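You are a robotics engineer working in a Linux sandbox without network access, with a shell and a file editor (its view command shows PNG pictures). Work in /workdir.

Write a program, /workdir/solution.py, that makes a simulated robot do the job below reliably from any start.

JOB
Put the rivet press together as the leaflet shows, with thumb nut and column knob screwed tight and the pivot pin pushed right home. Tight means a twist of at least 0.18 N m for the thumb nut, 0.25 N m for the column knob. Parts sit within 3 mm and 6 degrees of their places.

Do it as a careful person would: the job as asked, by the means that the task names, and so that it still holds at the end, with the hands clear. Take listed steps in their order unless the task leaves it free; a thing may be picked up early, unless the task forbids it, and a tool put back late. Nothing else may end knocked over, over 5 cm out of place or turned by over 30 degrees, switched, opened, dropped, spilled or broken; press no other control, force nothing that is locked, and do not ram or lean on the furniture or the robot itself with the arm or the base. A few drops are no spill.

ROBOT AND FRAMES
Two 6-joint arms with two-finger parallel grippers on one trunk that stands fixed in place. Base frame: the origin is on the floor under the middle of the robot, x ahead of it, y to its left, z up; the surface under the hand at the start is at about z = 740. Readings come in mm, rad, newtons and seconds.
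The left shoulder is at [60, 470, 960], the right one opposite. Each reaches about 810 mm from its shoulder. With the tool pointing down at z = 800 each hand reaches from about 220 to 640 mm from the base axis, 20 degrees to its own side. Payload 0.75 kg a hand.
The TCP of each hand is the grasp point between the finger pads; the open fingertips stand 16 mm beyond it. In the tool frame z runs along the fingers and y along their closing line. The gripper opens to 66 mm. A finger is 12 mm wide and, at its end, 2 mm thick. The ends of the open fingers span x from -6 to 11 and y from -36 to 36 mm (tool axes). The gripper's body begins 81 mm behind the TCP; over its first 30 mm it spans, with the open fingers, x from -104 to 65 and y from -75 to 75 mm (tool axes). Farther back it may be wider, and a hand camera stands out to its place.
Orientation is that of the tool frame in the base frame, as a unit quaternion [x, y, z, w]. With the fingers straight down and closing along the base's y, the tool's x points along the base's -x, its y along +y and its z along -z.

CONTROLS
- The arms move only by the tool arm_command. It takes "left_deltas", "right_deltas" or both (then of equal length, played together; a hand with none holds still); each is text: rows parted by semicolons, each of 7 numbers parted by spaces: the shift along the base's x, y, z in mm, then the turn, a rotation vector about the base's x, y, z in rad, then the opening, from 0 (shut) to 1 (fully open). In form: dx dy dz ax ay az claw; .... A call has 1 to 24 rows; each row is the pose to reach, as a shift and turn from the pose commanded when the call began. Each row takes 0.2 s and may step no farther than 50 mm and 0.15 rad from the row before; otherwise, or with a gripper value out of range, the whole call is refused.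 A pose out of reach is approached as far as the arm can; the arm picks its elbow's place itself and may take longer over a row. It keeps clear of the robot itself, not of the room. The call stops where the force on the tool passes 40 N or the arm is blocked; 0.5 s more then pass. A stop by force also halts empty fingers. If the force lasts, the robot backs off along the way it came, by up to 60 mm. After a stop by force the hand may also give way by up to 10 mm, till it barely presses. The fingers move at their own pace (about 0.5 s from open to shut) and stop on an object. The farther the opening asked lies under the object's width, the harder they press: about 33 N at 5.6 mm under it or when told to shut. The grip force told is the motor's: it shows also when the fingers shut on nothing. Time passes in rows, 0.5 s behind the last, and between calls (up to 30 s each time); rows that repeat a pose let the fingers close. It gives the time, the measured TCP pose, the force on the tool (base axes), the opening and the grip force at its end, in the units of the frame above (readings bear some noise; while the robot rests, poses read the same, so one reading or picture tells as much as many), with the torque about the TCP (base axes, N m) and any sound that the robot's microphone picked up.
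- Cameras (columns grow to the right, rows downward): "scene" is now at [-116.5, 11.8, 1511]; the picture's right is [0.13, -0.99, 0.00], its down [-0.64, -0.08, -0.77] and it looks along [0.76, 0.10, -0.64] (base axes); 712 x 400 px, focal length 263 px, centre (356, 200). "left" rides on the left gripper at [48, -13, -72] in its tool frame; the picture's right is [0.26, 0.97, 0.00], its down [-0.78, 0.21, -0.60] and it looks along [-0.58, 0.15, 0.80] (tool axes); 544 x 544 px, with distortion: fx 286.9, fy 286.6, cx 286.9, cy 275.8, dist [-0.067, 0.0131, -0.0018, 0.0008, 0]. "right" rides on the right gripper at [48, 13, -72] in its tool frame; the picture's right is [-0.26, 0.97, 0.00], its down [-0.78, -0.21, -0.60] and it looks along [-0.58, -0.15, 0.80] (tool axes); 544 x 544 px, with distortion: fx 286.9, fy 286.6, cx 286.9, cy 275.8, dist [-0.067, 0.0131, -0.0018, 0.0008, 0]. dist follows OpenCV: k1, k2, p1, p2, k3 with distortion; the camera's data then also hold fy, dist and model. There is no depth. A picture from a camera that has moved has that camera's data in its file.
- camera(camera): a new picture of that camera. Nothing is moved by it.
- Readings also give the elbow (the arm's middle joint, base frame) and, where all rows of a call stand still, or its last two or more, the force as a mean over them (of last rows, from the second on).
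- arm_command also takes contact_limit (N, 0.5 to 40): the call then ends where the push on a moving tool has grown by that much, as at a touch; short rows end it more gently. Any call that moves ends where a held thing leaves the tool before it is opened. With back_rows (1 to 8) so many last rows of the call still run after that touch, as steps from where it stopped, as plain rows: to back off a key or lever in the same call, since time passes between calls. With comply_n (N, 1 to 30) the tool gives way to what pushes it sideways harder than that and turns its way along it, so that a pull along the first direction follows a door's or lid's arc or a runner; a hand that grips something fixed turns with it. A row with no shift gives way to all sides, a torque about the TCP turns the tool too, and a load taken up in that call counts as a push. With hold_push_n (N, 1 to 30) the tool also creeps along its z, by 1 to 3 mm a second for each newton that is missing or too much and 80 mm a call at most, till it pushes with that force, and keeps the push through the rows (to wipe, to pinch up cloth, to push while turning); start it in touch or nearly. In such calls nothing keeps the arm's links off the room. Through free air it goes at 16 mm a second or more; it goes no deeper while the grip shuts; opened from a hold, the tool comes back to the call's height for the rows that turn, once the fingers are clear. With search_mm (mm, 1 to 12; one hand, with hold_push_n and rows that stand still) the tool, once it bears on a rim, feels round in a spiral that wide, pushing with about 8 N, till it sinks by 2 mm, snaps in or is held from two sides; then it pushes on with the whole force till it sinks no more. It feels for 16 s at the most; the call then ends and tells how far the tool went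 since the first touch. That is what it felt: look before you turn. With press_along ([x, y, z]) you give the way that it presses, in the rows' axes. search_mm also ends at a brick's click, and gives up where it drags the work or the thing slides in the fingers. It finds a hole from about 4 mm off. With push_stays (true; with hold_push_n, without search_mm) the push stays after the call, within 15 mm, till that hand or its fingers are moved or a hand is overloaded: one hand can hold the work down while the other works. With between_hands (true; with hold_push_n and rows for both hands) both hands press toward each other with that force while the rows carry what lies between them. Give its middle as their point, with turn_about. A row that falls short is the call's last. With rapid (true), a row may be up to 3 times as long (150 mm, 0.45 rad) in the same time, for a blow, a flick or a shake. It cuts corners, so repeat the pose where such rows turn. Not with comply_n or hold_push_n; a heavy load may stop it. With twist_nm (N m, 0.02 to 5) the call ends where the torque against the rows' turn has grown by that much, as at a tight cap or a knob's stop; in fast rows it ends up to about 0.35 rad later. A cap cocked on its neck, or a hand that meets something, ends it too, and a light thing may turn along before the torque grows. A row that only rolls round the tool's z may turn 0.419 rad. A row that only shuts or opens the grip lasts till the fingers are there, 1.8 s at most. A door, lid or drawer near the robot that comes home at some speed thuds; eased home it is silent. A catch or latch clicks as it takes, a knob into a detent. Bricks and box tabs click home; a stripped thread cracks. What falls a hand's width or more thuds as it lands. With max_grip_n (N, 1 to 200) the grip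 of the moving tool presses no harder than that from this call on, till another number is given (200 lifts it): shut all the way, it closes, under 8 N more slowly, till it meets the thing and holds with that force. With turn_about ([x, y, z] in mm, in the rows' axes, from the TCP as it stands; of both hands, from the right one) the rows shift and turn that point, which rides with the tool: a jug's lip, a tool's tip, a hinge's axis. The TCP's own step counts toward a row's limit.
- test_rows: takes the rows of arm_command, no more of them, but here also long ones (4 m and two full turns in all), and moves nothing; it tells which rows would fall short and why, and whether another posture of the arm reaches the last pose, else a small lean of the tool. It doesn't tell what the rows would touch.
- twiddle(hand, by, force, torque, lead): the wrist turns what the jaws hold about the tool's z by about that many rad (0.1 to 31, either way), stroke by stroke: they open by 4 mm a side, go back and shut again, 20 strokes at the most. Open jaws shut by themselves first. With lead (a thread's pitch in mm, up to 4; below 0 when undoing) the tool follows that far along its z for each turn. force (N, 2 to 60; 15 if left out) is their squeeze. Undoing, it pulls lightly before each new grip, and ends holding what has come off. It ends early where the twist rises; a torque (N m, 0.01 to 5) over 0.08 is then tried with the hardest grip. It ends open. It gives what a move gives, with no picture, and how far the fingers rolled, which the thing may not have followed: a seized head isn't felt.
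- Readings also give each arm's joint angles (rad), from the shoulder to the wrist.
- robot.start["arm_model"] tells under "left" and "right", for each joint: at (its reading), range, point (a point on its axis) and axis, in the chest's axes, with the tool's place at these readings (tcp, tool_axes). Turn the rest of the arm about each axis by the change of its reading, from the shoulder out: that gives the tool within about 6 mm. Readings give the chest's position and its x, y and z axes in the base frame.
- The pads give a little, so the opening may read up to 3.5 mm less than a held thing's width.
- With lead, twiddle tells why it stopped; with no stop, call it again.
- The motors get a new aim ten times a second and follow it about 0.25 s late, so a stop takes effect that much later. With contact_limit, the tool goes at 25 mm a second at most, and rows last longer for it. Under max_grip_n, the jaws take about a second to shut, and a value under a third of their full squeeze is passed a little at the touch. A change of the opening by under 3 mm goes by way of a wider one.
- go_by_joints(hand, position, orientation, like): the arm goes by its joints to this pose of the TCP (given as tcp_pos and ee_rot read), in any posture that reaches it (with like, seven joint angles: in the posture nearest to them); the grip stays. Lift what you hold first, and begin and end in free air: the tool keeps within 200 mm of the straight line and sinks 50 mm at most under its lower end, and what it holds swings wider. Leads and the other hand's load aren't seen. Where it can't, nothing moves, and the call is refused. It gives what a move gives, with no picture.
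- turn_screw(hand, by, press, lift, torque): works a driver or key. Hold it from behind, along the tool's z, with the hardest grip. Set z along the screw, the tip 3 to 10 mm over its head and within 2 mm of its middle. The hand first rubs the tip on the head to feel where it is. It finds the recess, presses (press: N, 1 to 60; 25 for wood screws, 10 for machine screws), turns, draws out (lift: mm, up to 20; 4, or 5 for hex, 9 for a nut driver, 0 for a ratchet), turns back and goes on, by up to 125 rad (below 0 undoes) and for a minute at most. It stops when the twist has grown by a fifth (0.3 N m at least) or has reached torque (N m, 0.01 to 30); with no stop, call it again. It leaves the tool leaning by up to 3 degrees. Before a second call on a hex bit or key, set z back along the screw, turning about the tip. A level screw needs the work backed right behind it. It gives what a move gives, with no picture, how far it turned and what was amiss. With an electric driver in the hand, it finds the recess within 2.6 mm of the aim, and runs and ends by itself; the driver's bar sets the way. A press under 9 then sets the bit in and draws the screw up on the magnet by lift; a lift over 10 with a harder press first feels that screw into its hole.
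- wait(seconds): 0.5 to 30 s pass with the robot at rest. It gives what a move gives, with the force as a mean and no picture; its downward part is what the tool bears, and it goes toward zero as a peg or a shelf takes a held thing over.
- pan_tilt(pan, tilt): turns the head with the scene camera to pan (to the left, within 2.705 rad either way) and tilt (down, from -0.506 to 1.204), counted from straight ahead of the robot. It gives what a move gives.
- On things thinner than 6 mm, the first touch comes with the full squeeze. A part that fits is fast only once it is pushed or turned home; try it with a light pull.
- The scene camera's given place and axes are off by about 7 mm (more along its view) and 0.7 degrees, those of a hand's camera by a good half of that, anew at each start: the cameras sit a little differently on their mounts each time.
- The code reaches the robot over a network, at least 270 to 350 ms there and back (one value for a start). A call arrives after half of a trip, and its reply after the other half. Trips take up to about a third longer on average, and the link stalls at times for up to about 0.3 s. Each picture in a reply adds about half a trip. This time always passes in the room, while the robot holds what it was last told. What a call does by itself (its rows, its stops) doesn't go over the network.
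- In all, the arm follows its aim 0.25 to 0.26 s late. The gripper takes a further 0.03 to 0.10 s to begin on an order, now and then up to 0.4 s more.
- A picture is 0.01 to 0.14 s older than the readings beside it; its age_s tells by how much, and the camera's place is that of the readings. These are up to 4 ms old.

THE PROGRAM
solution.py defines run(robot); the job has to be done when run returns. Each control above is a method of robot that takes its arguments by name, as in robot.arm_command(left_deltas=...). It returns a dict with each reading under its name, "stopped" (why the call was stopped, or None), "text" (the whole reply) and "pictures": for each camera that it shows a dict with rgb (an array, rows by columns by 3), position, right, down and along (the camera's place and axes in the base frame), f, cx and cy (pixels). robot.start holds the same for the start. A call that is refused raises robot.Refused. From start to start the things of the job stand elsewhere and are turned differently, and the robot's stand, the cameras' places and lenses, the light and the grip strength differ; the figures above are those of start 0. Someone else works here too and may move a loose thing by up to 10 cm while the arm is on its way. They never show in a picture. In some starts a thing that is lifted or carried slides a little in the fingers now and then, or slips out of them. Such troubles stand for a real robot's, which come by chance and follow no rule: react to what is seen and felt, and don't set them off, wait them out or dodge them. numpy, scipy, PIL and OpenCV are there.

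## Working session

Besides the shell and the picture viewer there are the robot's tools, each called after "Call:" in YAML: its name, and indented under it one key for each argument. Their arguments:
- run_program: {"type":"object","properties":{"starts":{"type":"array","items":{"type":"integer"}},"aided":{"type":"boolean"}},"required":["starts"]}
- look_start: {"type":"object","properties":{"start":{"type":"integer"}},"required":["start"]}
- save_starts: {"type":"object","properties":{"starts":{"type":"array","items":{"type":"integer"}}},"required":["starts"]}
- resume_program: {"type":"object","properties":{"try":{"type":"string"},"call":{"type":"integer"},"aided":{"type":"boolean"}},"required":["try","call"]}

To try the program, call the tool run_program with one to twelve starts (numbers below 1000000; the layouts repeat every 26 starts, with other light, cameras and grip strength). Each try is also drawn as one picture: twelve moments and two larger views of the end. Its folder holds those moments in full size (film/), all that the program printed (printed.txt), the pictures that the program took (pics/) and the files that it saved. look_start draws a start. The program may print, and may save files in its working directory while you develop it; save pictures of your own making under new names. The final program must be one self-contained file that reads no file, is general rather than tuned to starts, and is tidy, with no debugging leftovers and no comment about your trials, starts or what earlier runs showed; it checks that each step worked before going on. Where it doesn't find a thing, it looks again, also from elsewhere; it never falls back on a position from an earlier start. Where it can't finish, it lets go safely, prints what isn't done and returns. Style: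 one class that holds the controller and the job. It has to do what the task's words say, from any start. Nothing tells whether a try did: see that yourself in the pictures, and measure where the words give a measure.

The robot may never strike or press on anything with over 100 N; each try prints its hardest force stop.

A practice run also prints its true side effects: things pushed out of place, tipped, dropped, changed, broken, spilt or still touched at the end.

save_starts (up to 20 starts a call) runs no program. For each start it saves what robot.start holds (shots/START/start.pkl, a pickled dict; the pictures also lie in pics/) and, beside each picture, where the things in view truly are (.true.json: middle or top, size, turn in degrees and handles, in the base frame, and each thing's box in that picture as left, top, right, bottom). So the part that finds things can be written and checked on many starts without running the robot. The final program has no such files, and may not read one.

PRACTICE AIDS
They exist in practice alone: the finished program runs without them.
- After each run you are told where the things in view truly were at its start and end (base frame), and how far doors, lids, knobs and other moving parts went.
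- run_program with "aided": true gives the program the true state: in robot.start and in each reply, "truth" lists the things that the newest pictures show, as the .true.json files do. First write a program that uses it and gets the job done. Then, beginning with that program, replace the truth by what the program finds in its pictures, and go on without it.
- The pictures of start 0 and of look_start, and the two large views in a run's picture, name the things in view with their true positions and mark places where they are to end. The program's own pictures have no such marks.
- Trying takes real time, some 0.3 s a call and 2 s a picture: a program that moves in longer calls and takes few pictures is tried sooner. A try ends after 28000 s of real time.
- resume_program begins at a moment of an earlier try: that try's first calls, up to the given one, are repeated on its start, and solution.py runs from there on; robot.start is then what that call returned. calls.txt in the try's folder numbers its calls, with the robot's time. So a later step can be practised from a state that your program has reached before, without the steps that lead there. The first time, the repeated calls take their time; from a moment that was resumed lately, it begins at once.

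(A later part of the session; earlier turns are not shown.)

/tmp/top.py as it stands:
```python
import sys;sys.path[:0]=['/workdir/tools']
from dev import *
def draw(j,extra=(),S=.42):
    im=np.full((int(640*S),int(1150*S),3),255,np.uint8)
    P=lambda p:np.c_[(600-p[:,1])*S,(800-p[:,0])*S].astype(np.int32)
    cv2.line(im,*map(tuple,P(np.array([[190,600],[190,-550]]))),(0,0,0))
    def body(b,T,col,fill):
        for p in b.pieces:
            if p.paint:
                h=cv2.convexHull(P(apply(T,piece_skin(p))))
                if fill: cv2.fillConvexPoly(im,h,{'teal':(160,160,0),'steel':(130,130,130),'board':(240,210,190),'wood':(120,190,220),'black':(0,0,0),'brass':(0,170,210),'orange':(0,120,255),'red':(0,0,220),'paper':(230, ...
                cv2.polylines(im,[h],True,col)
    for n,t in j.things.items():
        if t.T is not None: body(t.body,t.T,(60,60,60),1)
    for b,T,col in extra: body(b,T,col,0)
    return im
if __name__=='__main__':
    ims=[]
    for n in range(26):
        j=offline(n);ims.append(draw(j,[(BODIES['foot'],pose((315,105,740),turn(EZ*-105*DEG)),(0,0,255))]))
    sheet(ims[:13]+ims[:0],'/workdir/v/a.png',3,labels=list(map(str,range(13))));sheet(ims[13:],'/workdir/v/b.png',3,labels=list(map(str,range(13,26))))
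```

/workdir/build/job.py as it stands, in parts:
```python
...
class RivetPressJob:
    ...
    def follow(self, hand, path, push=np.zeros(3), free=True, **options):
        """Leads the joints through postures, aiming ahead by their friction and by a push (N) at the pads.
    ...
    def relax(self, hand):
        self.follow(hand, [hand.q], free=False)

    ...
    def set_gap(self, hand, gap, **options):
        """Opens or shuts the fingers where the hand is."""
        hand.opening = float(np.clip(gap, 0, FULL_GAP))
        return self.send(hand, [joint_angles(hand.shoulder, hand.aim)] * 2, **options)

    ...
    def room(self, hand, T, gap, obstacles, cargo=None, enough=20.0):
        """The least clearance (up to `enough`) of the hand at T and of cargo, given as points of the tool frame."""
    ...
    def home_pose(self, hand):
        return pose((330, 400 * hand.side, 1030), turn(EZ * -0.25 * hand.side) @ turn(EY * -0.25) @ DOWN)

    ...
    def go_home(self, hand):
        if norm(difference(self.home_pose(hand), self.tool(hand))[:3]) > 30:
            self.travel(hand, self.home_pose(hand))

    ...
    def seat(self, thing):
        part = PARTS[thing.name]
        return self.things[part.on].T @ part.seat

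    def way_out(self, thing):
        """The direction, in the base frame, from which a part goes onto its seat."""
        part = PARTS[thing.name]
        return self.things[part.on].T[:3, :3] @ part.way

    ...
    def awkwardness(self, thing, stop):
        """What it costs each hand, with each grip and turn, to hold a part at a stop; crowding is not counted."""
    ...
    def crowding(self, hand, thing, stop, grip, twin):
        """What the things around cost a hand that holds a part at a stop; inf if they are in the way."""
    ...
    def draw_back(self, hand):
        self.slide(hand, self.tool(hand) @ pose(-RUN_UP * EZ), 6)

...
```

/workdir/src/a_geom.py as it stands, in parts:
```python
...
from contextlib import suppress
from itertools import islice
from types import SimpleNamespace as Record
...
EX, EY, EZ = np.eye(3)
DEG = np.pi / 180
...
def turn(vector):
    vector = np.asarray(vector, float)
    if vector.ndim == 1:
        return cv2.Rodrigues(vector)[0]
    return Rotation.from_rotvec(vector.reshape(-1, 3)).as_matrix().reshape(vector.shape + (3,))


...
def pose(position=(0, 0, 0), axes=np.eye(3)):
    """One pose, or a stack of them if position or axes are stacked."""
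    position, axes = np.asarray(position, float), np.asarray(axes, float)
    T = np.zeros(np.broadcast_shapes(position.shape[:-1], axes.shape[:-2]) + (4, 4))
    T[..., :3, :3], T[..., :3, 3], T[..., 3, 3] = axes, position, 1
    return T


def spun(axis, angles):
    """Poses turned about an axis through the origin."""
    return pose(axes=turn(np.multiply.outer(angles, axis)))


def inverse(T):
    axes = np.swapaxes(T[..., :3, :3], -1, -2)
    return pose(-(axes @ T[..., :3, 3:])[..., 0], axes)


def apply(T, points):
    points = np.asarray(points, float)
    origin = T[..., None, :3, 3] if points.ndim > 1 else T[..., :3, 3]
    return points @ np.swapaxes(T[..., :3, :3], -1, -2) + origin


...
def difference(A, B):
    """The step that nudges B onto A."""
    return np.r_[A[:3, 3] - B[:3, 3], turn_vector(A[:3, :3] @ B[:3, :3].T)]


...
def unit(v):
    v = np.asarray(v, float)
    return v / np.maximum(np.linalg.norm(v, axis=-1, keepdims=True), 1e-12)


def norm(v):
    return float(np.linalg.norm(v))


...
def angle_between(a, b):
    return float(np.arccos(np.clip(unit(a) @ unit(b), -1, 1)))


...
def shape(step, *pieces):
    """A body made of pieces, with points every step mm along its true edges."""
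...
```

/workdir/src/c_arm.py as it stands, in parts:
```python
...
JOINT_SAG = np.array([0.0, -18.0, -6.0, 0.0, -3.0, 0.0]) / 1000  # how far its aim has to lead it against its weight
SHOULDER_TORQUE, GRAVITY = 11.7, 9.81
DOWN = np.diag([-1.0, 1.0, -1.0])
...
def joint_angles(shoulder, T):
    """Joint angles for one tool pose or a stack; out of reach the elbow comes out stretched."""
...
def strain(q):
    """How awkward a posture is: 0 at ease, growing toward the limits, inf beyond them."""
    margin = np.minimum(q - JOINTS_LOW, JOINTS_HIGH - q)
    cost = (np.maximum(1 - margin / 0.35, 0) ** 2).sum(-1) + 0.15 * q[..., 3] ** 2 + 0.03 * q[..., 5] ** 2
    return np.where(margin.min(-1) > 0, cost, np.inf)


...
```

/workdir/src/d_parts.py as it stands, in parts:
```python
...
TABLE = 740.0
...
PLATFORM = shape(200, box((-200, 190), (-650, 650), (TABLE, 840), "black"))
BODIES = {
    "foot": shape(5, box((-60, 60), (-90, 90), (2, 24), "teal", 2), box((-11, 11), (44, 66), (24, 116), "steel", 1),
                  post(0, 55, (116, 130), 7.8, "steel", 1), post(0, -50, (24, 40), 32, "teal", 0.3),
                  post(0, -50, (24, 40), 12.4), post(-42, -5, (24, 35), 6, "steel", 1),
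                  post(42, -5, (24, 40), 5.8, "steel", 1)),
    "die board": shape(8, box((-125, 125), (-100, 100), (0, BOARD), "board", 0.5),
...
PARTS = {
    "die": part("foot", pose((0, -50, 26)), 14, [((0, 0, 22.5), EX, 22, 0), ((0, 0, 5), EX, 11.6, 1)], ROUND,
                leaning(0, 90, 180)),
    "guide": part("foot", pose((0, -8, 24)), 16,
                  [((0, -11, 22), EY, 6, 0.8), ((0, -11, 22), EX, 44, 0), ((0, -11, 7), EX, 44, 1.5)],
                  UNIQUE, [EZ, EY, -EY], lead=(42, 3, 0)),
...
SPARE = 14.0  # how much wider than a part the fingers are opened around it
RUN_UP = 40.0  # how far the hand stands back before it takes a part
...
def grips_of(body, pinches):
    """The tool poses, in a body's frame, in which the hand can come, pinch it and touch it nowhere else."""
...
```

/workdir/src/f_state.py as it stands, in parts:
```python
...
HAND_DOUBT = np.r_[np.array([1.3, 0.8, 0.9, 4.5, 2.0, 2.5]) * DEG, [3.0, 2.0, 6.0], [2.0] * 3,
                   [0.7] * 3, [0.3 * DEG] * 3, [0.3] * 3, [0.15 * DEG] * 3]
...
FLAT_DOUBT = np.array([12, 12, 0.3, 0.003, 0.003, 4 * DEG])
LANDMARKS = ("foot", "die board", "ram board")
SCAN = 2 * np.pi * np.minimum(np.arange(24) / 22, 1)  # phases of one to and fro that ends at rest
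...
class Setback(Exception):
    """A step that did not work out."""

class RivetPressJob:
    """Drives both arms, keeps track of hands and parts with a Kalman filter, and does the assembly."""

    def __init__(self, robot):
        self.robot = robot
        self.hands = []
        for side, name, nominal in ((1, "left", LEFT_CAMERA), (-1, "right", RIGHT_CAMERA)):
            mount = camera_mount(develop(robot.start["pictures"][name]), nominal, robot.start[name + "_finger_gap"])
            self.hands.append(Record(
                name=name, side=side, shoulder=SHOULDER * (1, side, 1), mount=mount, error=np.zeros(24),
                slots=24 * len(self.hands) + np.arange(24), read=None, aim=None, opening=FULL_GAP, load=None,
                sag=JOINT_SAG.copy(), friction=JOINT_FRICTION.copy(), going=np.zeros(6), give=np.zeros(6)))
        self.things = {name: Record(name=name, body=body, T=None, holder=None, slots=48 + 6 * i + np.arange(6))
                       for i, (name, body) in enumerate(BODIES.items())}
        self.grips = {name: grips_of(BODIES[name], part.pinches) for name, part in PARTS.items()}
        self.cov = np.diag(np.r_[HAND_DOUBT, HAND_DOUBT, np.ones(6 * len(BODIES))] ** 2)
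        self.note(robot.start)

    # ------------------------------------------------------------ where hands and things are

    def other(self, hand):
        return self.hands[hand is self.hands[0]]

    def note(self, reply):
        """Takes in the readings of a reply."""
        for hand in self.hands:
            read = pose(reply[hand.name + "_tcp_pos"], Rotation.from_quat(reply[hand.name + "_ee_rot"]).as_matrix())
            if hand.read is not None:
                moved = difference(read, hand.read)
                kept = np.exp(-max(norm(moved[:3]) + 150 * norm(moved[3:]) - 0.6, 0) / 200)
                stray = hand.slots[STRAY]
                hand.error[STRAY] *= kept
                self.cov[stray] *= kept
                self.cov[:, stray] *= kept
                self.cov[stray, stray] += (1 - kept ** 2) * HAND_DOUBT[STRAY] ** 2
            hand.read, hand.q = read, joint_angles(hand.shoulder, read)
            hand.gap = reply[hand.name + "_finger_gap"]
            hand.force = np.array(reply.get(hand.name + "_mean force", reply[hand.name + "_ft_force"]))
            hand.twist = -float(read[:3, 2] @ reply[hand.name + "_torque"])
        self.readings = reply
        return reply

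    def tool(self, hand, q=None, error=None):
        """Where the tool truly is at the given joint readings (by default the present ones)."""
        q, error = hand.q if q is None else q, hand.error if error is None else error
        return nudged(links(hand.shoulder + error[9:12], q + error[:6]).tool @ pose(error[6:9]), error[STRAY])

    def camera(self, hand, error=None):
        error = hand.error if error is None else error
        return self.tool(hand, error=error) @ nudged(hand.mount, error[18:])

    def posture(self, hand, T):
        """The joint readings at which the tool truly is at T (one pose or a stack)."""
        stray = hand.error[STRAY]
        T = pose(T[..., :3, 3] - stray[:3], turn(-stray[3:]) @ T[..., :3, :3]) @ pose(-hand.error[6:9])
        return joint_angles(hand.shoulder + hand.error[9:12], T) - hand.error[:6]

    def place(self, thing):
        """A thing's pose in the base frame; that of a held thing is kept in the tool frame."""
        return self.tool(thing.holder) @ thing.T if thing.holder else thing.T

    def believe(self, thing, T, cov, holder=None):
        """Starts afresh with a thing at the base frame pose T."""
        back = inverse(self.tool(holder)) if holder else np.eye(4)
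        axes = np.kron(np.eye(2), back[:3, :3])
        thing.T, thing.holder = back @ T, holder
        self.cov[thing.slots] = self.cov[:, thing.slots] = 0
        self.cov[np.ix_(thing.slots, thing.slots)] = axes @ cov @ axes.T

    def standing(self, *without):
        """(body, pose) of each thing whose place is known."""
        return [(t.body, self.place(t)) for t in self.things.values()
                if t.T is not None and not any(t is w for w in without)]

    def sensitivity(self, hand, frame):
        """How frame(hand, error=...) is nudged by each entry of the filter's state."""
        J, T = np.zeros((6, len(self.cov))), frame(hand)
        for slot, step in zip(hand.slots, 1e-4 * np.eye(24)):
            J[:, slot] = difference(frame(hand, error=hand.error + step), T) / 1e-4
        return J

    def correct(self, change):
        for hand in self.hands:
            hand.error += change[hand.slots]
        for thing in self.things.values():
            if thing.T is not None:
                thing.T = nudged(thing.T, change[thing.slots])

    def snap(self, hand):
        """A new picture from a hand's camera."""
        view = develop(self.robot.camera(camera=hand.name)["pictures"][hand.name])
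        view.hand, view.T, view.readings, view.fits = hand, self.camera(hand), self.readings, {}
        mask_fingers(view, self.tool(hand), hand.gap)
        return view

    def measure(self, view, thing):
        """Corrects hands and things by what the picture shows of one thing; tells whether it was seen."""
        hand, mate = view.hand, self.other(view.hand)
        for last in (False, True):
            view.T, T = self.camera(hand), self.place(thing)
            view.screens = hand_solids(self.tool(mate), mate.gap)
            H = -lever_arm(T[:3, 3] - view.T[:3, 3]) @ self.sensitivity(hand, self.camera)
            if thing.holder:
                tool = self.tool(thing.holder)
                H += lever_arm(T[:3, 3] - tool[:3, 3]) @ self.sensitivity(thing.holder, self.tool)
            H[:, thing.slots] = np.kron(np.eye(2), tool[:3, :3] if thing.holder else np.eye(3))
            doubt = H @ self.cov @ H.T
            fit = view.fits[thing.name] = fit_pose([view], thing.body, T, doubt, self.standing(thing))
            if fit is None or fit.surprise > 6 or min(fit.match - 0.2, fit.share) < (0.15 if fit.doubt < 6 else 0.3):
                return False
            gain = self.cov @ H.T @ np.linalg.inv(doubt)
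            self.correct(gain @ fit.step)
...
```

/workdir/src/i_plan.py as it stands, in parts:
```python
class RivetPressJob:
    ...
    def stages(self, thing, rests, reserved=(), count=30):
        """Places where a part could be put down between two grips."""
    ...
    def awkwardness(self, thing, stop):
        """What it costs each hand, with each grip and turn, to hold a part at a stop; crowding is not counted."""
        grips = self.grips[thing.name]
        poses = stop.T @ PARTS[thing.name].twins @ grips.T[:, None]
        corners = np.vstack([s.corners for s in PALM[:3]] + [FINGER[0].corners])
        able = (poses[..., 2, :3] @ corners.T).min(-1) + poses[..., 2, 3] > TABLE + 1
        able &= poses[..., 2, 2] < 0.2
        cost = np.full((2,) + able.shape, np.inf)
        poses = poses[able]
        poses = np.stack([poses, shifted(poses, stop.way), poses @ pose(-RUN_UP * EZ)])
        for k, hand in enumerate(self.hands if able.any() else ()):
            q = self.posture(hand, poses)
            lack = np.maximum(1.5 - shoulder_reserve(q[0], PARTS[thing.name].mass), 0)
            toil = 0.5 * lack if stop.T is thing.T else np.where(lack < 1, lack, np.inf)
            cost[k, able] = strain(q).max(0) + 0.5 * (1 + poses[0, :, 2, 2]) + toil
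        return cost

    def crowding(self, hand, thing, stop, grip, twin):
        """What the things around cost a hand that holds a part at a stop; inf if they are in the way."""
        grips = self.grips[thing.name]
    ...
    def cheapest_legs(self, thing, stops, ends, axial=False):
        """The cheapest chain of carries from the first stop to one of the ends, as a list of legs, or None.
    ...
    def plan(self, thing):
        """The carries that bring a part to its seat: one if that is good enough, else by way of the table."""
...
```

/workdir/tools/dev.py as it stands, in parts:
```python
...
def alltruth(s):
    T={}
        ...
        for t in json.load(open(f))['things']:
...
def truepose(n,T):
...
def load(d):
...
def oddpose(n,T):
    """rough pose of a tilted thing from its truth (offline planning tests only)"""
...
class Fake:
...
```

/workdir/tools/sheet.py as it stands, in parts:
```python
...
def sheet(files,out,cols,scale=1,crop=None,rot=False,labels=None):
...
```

```bash
cd /workdir; python3 - <<'E'
s=open('src/d_parts.py').read()
s=s.rstrip('\n')+'''


# ---------------------------------------------------------------- dragging the foot

# Where both threads of the press are well within the left arm's reach and the pin's side faces the right arm.
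WORKPLACE = pose((318, 105, TABLE), turn(EZ * -105 * DEG))
BOSS = np.array([0.0, -50.0, 34.0])  # where the foot is gripped
BOSS_PINCHES = [(BOSS, turn(EZ * angle * DEG) @ EY, 32, (angle / 30) ** 2) for angle in (-40, -20, 0, 20, 40)]
TRAIL = 105.0  # how far behind its boss the dragged foot pivots
DRAG_LIFT, DRAG_PULL = 14.0, 24.0  # N


def on_plan(T):
    """Where a foot has its boss and which way that points, as complex numbers."""
    return complex(*apply(T, BOSS)[:2]), -complex(*unit(T[:2, 1]))


def off_plan(boss, ahead):
    flat = pose(np.stack([boss.real, boss.imag, np.full(np.shape(boss), TABLE)], -1))
    return flat @ spun(EZ, np.angle(1j * ahead)) @ pose(-BOSS * (1, 1, 0))


def misplacement(boss, ahead):
    """How far the foot is from the workplace; under 1 is near enough."""
    goal, facing = on_plan(WORKPLACE)
    off = boss - goal - 50 * (ahead - facing)
    return (off.real / 22) ** 2 + (off.imag / 30) ** 2 + (np.angle(ahead / facing) / (17 * DEG)) ** 2


def trailing(boss, ahead, stops):
    """The foot on plan (by leg, step and way) as its boss is led through the stops (by leg and way)."""
    share, bosses, aheads = np.linspace(0, 1, 11)[:, None], [], []
    for stop in stops:
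        way = stop - boss + 1e-6
        askew = 2 * np.arctan(np.tan(np.angle(ahead / way) / 2) * np.exp(-share * np.abs(way) / TRAIL))
        bosses.append(boss + share * way)
        aheads.append(np.exp(1j * (np.angle(way) + askew)))
        boss, ahead = stop, aheads[-1][-1]
    return np.array(bosses), np.array(aheads)


def floor_plan(body, T):
    """A function that tells how far points on plan are from a body."""
    free = np.ones((400, 600), np.uint8)
    cv2.fillConvexPoly(free, cv2.convexHull(np.int32(apply(T, body.skin)[:, 1::-1] / 2 + (300, 0))), 0)
    distance = 2 * cv2.distanceTransform(free, cv2.DIST_L2, 5)
    return lambda points: distance[np.int16(points.real / 2).clip(0, 399), np.int16(points.imag / 2 + 300).clip(0, 599)]
'''
open('src/d_parts.py','w').write(s)
open('src/l_drag.py','w').write('''class RivetPressJob:
    # ------------------------------------------------------------ bringing the foot within reach

    def drag_toil(self, bosses, aheads):
        """What each leg of each way costs either hand, for its length, the load on the waist and the reach."""
        way = bosses[:, -1:] - bosses[:, :1] + 1e-6
        along = np.cos(np.angle(aheads / way))
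        toil = []
        for hand in self.hands:
            arm = bosses - complex(*hand.shoulder[:2])
            waist = DRAG_PULL * (0.6 + 0.4 * np.abs(along)) * np.abs((arm / way * np.abs(way)).imag) / 1000
            rate = 1 + (waist - 7.5).clip(0) ** 2 / 2 + ((np.abs(arm) - 580).clip(0) / 50) ** 2 + 3 * along.clip(max=0) ** 2
            toil.append((rate * np.abs(way) / 100).mean(1))
        return np.array(toil)

    def drag_way(self):
        """Legs (hand, poses) that bring the foot to the workplace, and the parts that are in their way."""
        foot, random = self.things["foot"], np.random.default_rng(0)
        start, goal = on_plan(foot.T), on_plan(WORKPLACE)[0]
        corners = np.array([40 + 60j, 40 - 60j, -140 - 60j, -140 + 60j, 40 + 60j])
        rim = np.interp(np.arange(24) / 6, range(5), corners)
        plans = {t.name: floor_plan(t.body, t.T) for t in self.things.values() if t.T is not None and t is not foot}
        plans["platform"] = floor_plan(PLATFORM, pose())
        first = {name: plan(start[0] + start[1] * rim).min() for name, plan in plans.items()}
        stops = np.array([start[0] * 0.7 + goal * 0.3, start[0] * 0.3 + goal * 0.7, goal])[:, None]
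        for spread in 130 * 0.62 ** np.arange(8):
            noise = random.normal(size=(3, 2500, 2)) @ (1, 1j) * np.minimum([[200], [200], [15]], spread)
            stops = np.hstack([stops, stops[:, random.integers(stops.shape[1], size=2500)] + noise])
            bosses, aheads = trailing(*start, stops)
            toil = self.drag_toil(bosses, aheads)
            cost = toil.min(0).sum(0) + 1.5 * np.abs(np.diff(toil.argmin(0), axis=0)).sum(0)
            cost += 4 * misplacement(bosses[-1, -1], aheads[-1, -1])
            outline = (bosses[:, 1:, :, None] + aheads[:, 1:, :, None] * rim).astype(np.complex64)
            blocked = {}
            for name in (name for name in plans if first[name] < 330):
                lack = (min(16, first[name] - 2) - plans[name](outline).min(3)).clip(0)
                if name in PARTS:
                    blocked[name] = (lack.max((0, 1)) > 4) | (first[name] < 1)
                    cost += (3 + 5 * PARTS[name].mass) * (lack.max((0, 1)) / 4).clip(max=1)
                else:
                    cost += lack.max((0, 1)) / 2 + lack.sum((0, 1)) / 10
            order = np.argsort(cost)[:int(spread) // 2 + 5]
            stops, best = stops[:, order], order[0]
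        legs = [(self.hands[k], off_plan(boss, ahead))
                for k, boss, ahead in zip(toil[..., best].argmin(0), bosses[..., best], aheads[..., best])]
        self.debug = cost[best], toil[..., best].min(0)
        return legs, [self.things[name] for name in blocked if blocked[name][best]]

    def drag_grip(self, legs):
        """The grip on the boss that serves longest on the legs of the first hand, and those legs as far as it does."""
        hand, grips, foot = legs[0][0], self.grips["foot"], self.things["foot"]
        poses = np.vstack([leg for _, leg in takewhile(lambda leg: leg[0] is hand, legs)])
        tools = poses @ grips.T[:, None]
        costs = strain(self.posture(hand, tools))
        costs[:, 0] += strain(self.posture(hand, tools[:, 0] @ pose(-RUN_UP * EZ)))
        obstacles, best = Record(bodies=self.standing(foot) + [(PLATFORM, pose())], arms=[]), (0, None, 0)
        for grip, path, cost, toll in zip(grips.T, tools, costs, grips.cost):
            count = np.isfinite(cost.cumsum()).sum()
            if count and count - cost[:count].mean() - toll > best[0]:
                count = next((i for i in range(count) if self.room(hand, path[i], 32 + SPARE, obstacles) < 5), count)
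                merit = count - cost[:count].mean() - toll if count > 1 else 0
                best = max(best, (merit, grip, count), key=lambda option: option[0])
        _, grip, count = best
        if grip is None:
            raise Setback("the foot cannot be gripped")
        return grip, [leg for leg in np.split(poses[:count], range(11, count, 11)) if len(leg) > 1]

    def drag(self, hand, grip, legs):
        """Takes most of the foot's weight off its front and slides it along the legs."""
        foot = self.things["foot"]
        self.go_home(self.other(hand))
        self.take_hold(hand, foot, grip, 32)
        grip = inverse(foot.T) @ self.tool(hand)
        for leg in legs:
            way = apply(leg[-1], BOSS) - apply(leg[0], BOSS)
            if norm(way) < 4:
                continue
            pull = DRAG_PULL * (0.6 + 0.4 * np.abs(leg[:, :3, 1] @ unit(way)).mean())
            path = self.posture(hand, leg @ grip)
            steps = np.linspace(0, len(path) - 1, int(norm(way) / 6) + 2)
            path = np.array([np.interp(steps, range(len(path)), joint) for joint in path.T]).T
            stopped = self.follow(hand, [*path, path[-1]], DRAG_LIFT * EZ + pull * unit(way), free=False)
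            self.relax(hand)
            self.believe(foot, off_plan(*on_plan(self.tool(hand) @ inverse(grip))), np.diag(DRAGGED_DOUBT ** 2))
            off = difference(self.sighted(hand, foot), leg[-1])
            if stopped or norm(off[:3]) > 20 or abs(off[5]) > 12 * DEG:
                break
        self.set_gap(hand, 32 + SPARE)
        self.believe(foot, off_plan(*on_plan(foot.T)), np.diag((DRAGGED_DOUBT * (0.5, 0.5, 1, 1, 1, 0.3)) ** 2))
        self.draw_back(hand)
        self.sighted(hand, foot)

    def bring_foot(self):
        """Drags the foot to the workplace, after putting aside the parts that are in its way."""
        for _ in range(12):
            if misplacement(*on_plan(self.things["foot"].T)) < 1:
                return
            legs, crowd = self.drag_way()
            swept = [(BODIES["foot"], T) for _, leg in legs for T in leg[::2]]
            for thing in crowd:
                self.set_aside(thing, swept)
            self.drag(legs[0][0], *self.drag_grip(legs))
        raise Setback("it does not come to the workplace")
''')
s=open('src/a_geom.py').read()
s=s.replace("from itertools import islice","from itertools import islice, takewhile")
open('src/a_geom.py','w').write(s)
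s=open('src/f_state.py').read()
s=s.replace('LANDMARKS = (','DRAGGED_DOUBT = np.array([4, 4, 0.3, 0.003, 0.003, 6 * DEG])\nLANDMARKS = (')
s=s.replace('''        self.cov = np.diag(np.r_[HAND_DOUBT, HAND_DOUBT, np.ones(6 * len(BODIES))] ** 2)
        self.note(robot''','''        self.grips["foot"] = grips_of(BODIES["foot"], BOSS_PINCHES)
        self.cov = np.diag(np.r_[HAND_DOUBT, HAND_DOUBT, np.ones(6 * len(BODIES))] ** 2)
        self.note(robot''')
open('src/f_state.py','w').write(s)
s=open('src/i_plan.py').read()
s=s.replace('''            toil = 0.5 * lack if stop.T is thing.T else np.where(lack < 1, lack, np.inf)
            cost[k, able] = strain(q).max(0) + 0.5 * (1 + poses[0, :, 2, 2]) + toil
''','''            toil = 0.5 * lack if stop.T is thing.T else np.where(lack < 1, lack, np.inf)
            askew = 1 + poses[0, :, :3, 2] @ unit(stop.way)
            if stop.reserved is None and stop.T is not thing.T:
                toil += 3.5 * askew + 10 * np.maximum(STEADY_BEND - q[1, :, 2], 0)
            cost[k, able] = strain(q).max(0) + 0.5 * askew + toil
''')
s=s.rstrip('\n')+'''

    def plan_aside(self, thing, reserved):
        """The carry that brings a part to a place on the table which is clear of the reserved ones."""
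        ups = PARTS[thing.name].rests
        for rests in (ups[:1], ups[1:]):
            stops = [Record(T=thing.T, way=RUN_UP * EZ, reserved=None)] + self.stages(thing, rests, reserved, 14)
            legs = self.cheapest_legs(thing, stops, list(range(1, len(stops))))
            if legs:
                return legs[0]
        raise Setback("the " + thing.name + " cannot be put aside")
'''
open('src/i_plan.py','w').write(s)
s=open('src/c_arm.py').read()
s=s.replace("SHOULDER_TORQUE, GRAVITY","STEADY_BEND = 1.1  # an elbow that is straighter than this makes the hand unsteady\nSHOULDER_TORQUE, GRAVITY")
open('src/c_arm.py','w').write(s)
E
python3 tools/build.py
cat > /tmp/d1.py <<'E'
import sys;sys.path[:0]=['/workdir/tools','/tmp']
from dev import *
from top import draw
def detected(n):
    j=RivetPressJob(Fake(n))
    if os.path.exists('/tmp/pt%d.pkl'%n):
        for k,X in pickle.load(open('/tmp/pt%d.pkl'%n,'rb')).items():
            if X is not None: j.believe(j.things[k],X,np.eye(6)*1e-4)
    T=alltruth(n)
    for k in T:
        if j.things[k].T is None: P=truepose(k,T);j.believe(j.things[k],oddpose(k,T) if P is None else P,np.eye(6)*1e-4)
    for h in j.hands: h.read=j.home_pose(h);h.q=joint_angles(h.shoulder,h.read)
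    return j
if __name__=='__main__':
  ims=[];labs=[];part=int(sys.argv[1])
  for n in range(26+13*part,39+13*part):
    j=detected(n);t0=time.time();legs,crowd=j.drag_way();t1=time.time()
    ex=[(BODIES['foot'],T,(0,0,255) if h.side>0 else (255,0,0)) for h,l in legs for T in l[5::5]]
    ims.append(draw(j,ex));labs.append(str(n-26))
    for t in crowd: t.T=None
    try: g,L=j.drag_grip(legs);gs='tilt %.0f off %.0f n%s'%(angle_between(g[:3,2],-EZ)/DEG,np.arcsin(g[0,1])/DEG,[len(l) for l in L])
    except Setback as e: gs=str(e)
    print(n-26,'%.1f %.1fs'%(t1-t0,time.time()-t1),'cost %.1f'%j.debug[0],j.debug[1],[h.name[0]+'(%.0f,%.0f,%.0f)'%(*apply(l[-1],BOSS)[:2],np.arctan2(l[-1][1,0],l[-1][0,0])/DEG) for h,l in legs],'mis %.2f'%misplacement(*on_plan(legs[-1][1][-1])),[t.name for t in crowd],gs,flush=True)
  sheet(ims,'/workdir/v/%s.png'%'ab'[part],3,labels=labs)
E
(python3 /tmp/d1.py 0 > /tmp/o0 2>&1 & python3 /tmp/d1.py 1 > /tmp/o1 2>&1; wait); cat /tmp/o0 /tmp/o1
```

```text
1927 lines
0 2.1 0.2s cost 2.8 [0.9 1.2 0.7] ['l(447,66,-98)', 'l(335,98,-103)', 'l(271,118,-105)'] mis 0.00 [] tilt 20 off 0 n[11, 11, 11]
1 1.9 0.2s cost 7.5 [1.9 0.5 1.7] ['l(456,121,-135)', 'l(434,89,-113)', 'l(270,118,-103)'] mis 0.02 ['spring'] tilt 20 off -20 n[11, 11, 11]
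2 1.9 0.2s cost 16.8 [2.2 2.3 2.2] ['l(337,-18,-106)', 'l(294,212,-162)', 'l(262,106,-113)'] mis 0.76 [] tilt 30 off 0 n[11, 11, 11]
3 1.8 0.1s cost 14.2 [2.  2.5 0.9] ['r(404,-32,-77)', 'l(287,176,-142)', 'l(267,115,-109)'] mis 0.13 ['die', 'ram'] tilt 40 off 0 n[11]
4 2.0 0.2s cost 3.8 [1.7 1.9 0.2] ['l(452,165,165)', 'l(285,134,-114)', 'l(272,119,-105)'] mis 0.01 [] tilt 10 off 0 n[11, 11, 11]
5 2.1 0.2s cost 7.0 [1.  3.  1.2] ['r(350,-63,-46)', 'l(304,196,-152)', 'l(267,119,-109)'] mis 0.08 [] tilt 10 off 0 n[11]
6 1.9 0.1s cost 6.9 [1.1 2.2 0.2] ['l(502,66,-98)', 'l(287,108,-101)', 'l(271,118,-104)'] mis 0.01 ['die'] tilt 30 off 0 n[11, 11, 11]
7 1.9 0.0s cost 15.9 [7.5 2.3 2.3] ['l(330,11,-114)', 'l(321,237,-170)', 'l(264,119,-108)'] mis 0.13 ['die'] the foot cannot be gripped
8 1.6 0.1s cost 18.3 [1.8 4.  2.1] ['r(376,-95,-85)', 'l(314,231,-165)', 'l(266,118,-106)'] mis 0.05 ['head', 'spring'] tilt 20 off 0 n[11]
9 1.7 0.1s cost 8.9 [3.2 1.9 3.5] ['l(359,80,169)', 'l(289,261,-164)', 'l(270,116,-108)'] mis 0.06 [] tilt 20 off 40 n[11, 11]
10 1.9 0.4s cost 1.0 [0.3 0.4 0.2] ['l(328,118,-121)', 'l(287,133,-117)', 'l(270,117,-106)'] mis 0.01 [] tilt 10 off 0 n[11, 11, 11]
11 3.4 0.0s cost 11.6 [3.  0.6 1.4] ['l(446,72,-70)', 'l(405,115,-95)', 'l(270,130,-96)'] mis 0.72 ['spacer'] tilt 30 off 20 n[11, 11, 11]
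12 2.1 0.0s cost 12.1 [0.9 1.  1.5] ['l(478,4,-104)', 'l(405,34,-108)', 'l(267,94,-112)'] mis 1.23 ['spacer'] tilt 40 off 0 n[11, 11, 11]
13 2.6 0.5s cost 7.3 [2.3 0.4 0.7] ['l(324,165,-152)', 'l(286,171,-137)', 'l(268,116,-107)'] mis 0.03 ['spacer'] tilt 10 off 0 n[11, 11, 11]
14 2.0 0.3s cost 1.7 [0.6 0.7 0.5] ['l(380,75,-95)', 'l(318,103,-104)', 'l(270,117,-105)'] mis 0.00 [] tilt 10 off 0 n[11, 11, 11]
15 1.8 0.1s cost 3.0 [0.7 0.5 1.8] ['l(455,102,-106)', 'l(445,61,-83)', 'l(270,118,-104)'] mis 0.01 [] tilt 10 off 0 n[11, 11, 11]
16 1.9 0.3s cost 5.7 [1.  1.  0.1] ['l(360,73,-100)', 'l(273,121,-111)', 'l(269,114,-107)'] mis 0.05 ['die'] tilt 10 off 0 n[11, 11, 11]
17 2.1 0.1s cost 9.8 [1.  1.2 0.9] ['l(471,60,-98)', 'l(359,89,-103)', 'l(270,118,-106)'] mis 0.00 ['die', 'spring'] tilt 30 off 0 n[11, 11, 11]
18 1.8 0.1s cost 9.2 [2.3 1.2 1. ] ['l(322,60,-104)', 'l(280,173,-141)', 'l(268,112,-111)'] mis 0.25 ['spacer'] tilt 30 off 0 n[11, 11, 11]
19 2.0 0.2s cost 5.2 [2.6 1.3 0.8] ['l(338,54,-106)', 'l(290,172,-142)', 'l(267,114,-109)'] mis 0.14 [] tilt 30 off 0 n[11, 11, 11]
20 1.9 0.1s cost 11.7 [0.4 1.7 2.9] ['l(368,127,-24)', 'l(360,-41,-7)', 'l(266,122,-97)'] mis 0.34 ['head'] tilt 10 off 0 n[11, 11, 11]
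21 1.6 0.0s cost 13.5 [3.4 1.3 0.7] ['l(343,44,-104)', 'l(291,168,-141)', 'l(264,114,-109)'] mis 0.22 ['spacer', 'ram'] tilt 40 off 0 n[11, 11, 11]
22 2.2 0.4s cost 3.3 [0.6 1.3 0.5] ['l(437,95,-92)', 'l(316,109,-95)', 'l(270,124,-100)'] mis 0.21 ['head'] tilt 10 off 0 n[11, 11, 11]
23 2.4 0.1s cost 10.8 [1.6 2.6 0.5] ['r(431,-35,-82)', 'l(289,151,-135)', 'l(267,112,-111)'] mis 0.31 ['ram'] tilt 30 off 0 n[11]
24 2.3 0.2s cost 11.5 [4.1 2.3 4.3] ['l(341,107,-16)', 'l(310,-84,-10)', 'l(262,119,-100)'] mis 0.20 [] tilt 10 off 0 n[11, 11, 11]
25 1.9 0.0s cost 16.5 [4.4 2.5 0.7] ['r(436,-15,-107)', 'l(288,169,-137)', 'l(268,115,-107)'] mis 0.05 ['spacer', 'spring'] tilt 40 off 20 n[11]
```

View /workdir/v/a.png

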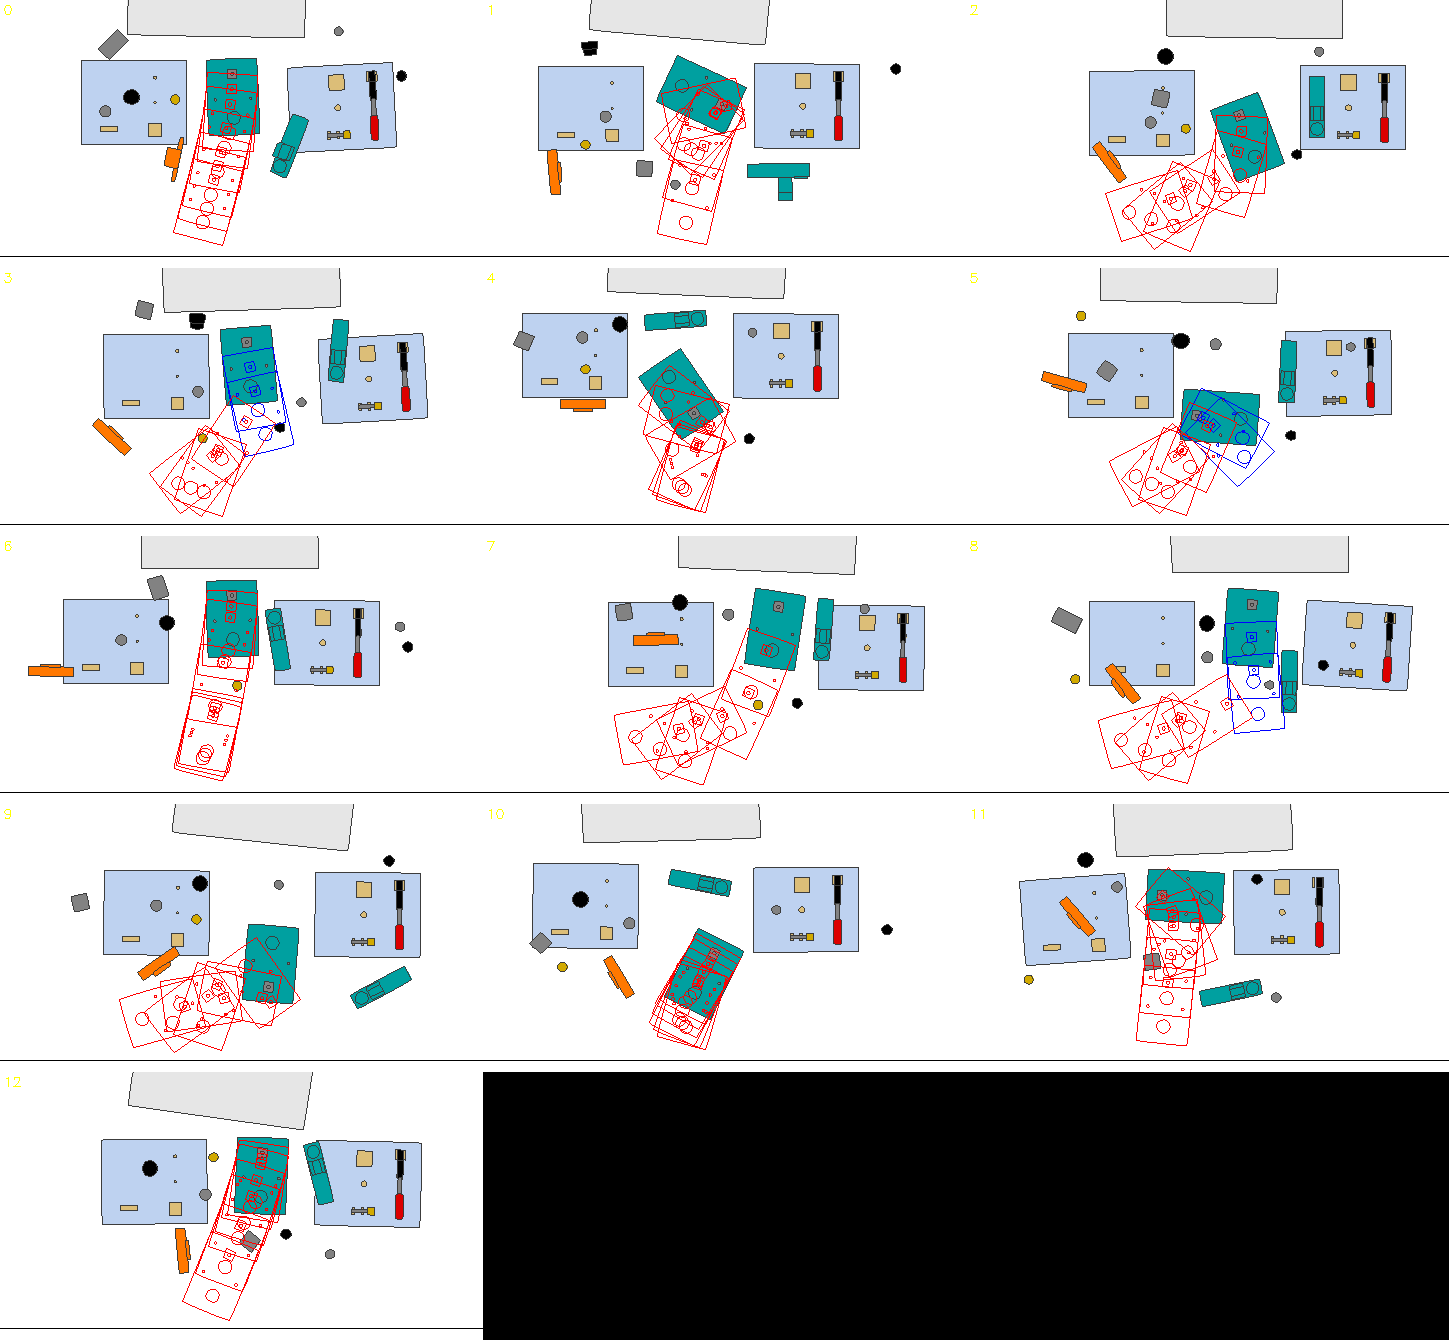

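```bash
cd /workdir; cat > /tmp/d2.py <<'E'
import sys;sys.path[:0]=['/workdir/tools','/tmp']
from d1 import *
j=detected(36)
for k in PARTS: j.things[k].T=None
def costs(x,y,yaw):
    j.things['foot'].T=pose((x,y,740),turn(EZ*yaw*DEG));o=[]
    for k in PARTS: j.things[k].T=None
    for k,p in PARTS.items():
        th=j.things[k];stop=Record(T=j.seat(th),way=(p.depth+25)*j.way_out(th),reserved=None);g=j.grips[k]
        c=j.awkwardness(th,stop)+g.cost[None,:,None]
        if p.twist: c[:,~g.axial]=np.inf
        s=k[:4]
        for hi,h in enumerate(j.hands):
            best=(np.inf,)
            for i in np.argsort(c[hi].ravel())[:60]:
                gi,ti=divmod(i,c.shape[2])
                if c[hi,gi,ti]>=best[0]: break
                best=min(best,(c[hi,gi,ti]+j.crowding(h,th,stop,gi,ti),gi,ti))
            if np.isfinite(best[0]):
                T=stop.T@p.twins[best[2]]@g.T[best[1]];s+=' %s%.1f/%.0f'%(h.name[0],best[0],angle_between(T[:3,2],-stop.way)/DEG)
        o.append(s);th.T=stop.T
    print((x,y,yaw),' | '.join(o),flush=True)
for a in [(318,105,-105),(318,105,-85),(318,105,-125),(318,105,-145),(310,60,-105),(310,60,-130),(345,80,-115),(318,150,-105),(350,140,-105),(300,20,-105),(300,20,-135)]: costs(*a)
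E
python3 /tmp/d2.py
```

```text
(318, 105, -105) die l0.6/0 r1.6/30 | guid l0.1/10 r2.5/30 | thum l0.0/0 r5.6/0 | spac l0.0/0 r1.5/40 | head l0.0/0 r3.1/40 | knob l0.0/0 | spri l0.5/0 r1.9/40 | ram l0.1/0 r2.8/50 | leve l0.3/0 | pin l3.0/50 r2.2/30
(318, 105, -85) die l0.6/0 r1.1/20 | guid l0.1/10 r2.5/30 | thum l0.0/0 r6.6/0 | spac l0.0/0 r1.8/50 | head l0.0/0 r2.9/40 | knob l0.0/0 | spri l0.5/0 r0.9/30 | ram l0.1/0 r1.5/40 | leve l0.4/0 r5.4/40 | pin l4.2/80 r1.6/10
(318, 105, -125) die l0.6/0 r1.6/30 | guid l0.1/10 r2.5/30 | thum l0.0/0 r6.1/0 | spac l0.0/0 r0.6/30 | head l0.0/0 r3.1/40 | knob l0.0/0 | spri l0.5/0 | ram l0.1/0 | leve l0.3/0 | pin l2.0/30 r2.2/30
(318, 105, -145) die l0.6/0 r3.2/30 | guid l0.1/10 r3.7/30 | thum l0.0/0 | spac l0.0/0 r0.6/30 | head l0.0/0 r3.7/50 | knob l0.0/0 | spri l0.1/10 | ram l0.0/0 | leve l0.3/0 | pin l1.6/20 r1.5/10
(310, 60, -105) die l0.6/0 r1.1/20 | guid l0.1/10 r2.8/30 | thum l0.0/0 r0.4/0 | spac l0.1/10 r0.6/30 | head l0.0/0 r1.7/30 | knob l0.2/0 | spri l0.5/0 | ram l0.1/0 r1.7/40 | leve l0.3/0 | pin l3.8/70 r2.2/30
(310, 60, -130) die l0.6/0 r1.1/20 | guid l0.1/10 r2.6/30 | thum l0.0/0 r0.7/0 | spac l0.1/10 r0.2/20 | head l0.0/0 r1.9/30 | knob l1.1/0 r6.4/0 | spri l0.5/0 | ram l0.1/0 r3.6/50 | leve l0.3/0 r7.1/40 | pin l2.3/40 r2.1/30
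(345, 80, -115) die l0.6/0 r1.6/30 | guid l0.1/10 r2.6/30 | thum l0.0/0 r3.8/0 | spac l0.1/10 r0.6/30 | head l0.0/0 r2.5/30 | knob l1.0/0 | spri l0.5/0 r2.2/40 | ram l0.1/0 r3.1/50 | leve l0.3/0 | pin l2.8/50 r2.6/40
(318, 150, -105) die l0.6/0 r3.5/30 | guid l0.1/10 r3.4/40 | thum l0.0/0 | spac l0.0/0 r2.8/40 | head l0.0/0 | knob l0.0/0 | spri l0.5/0 r3.2/50 | ram l0.1/0 r3.7/50 | leve l0.3/0 | pin l2.5/40 r2.2/30
(350, 140, -105) die l0.6/0 r2.4/40 | guid l0.1/10 r3.3/40 | thum l0.0/0 | spac l0.0/0 r2.5/50 | head l0.0/0 | knob l0.0/0 | spri l0.5/0 r3.2/50 | ram l0.1/0 r3.8/50 | leve l0.3/0 | pin l2.7/50 r2.2/30
(300, 20, -105) die l0.6/0 r0.7/0 | guid l0.1/10 r0.2/10 | thum l0.1/0 r0.0/0 | spac l0.3/20 r0.3/20 | head l0.0/0 r1.2/10 | knob l2.5/0 r3.6/0 | spri l0.5/0 r1.2/10 | ram l0.1/0 r1.1/30 | leve l0.3/0 r2.9/20 | pin l4.5/80 r2.2/30
(300, 20, -135) die l0.6/0 r0.8/10 | guid l0.1/10 r0.5/10 | thum l0.0/0 r0.0/0 | spac l0.2/20 r0.1/10 | head l0.0/0 r0.8/30 | knob l4.1/0 r0.9/0 | spri l0.5/0 | ram l0.1/0 | leve l0.3/0 r2.1/40 | pin l2.4/40 r1.9/20
```

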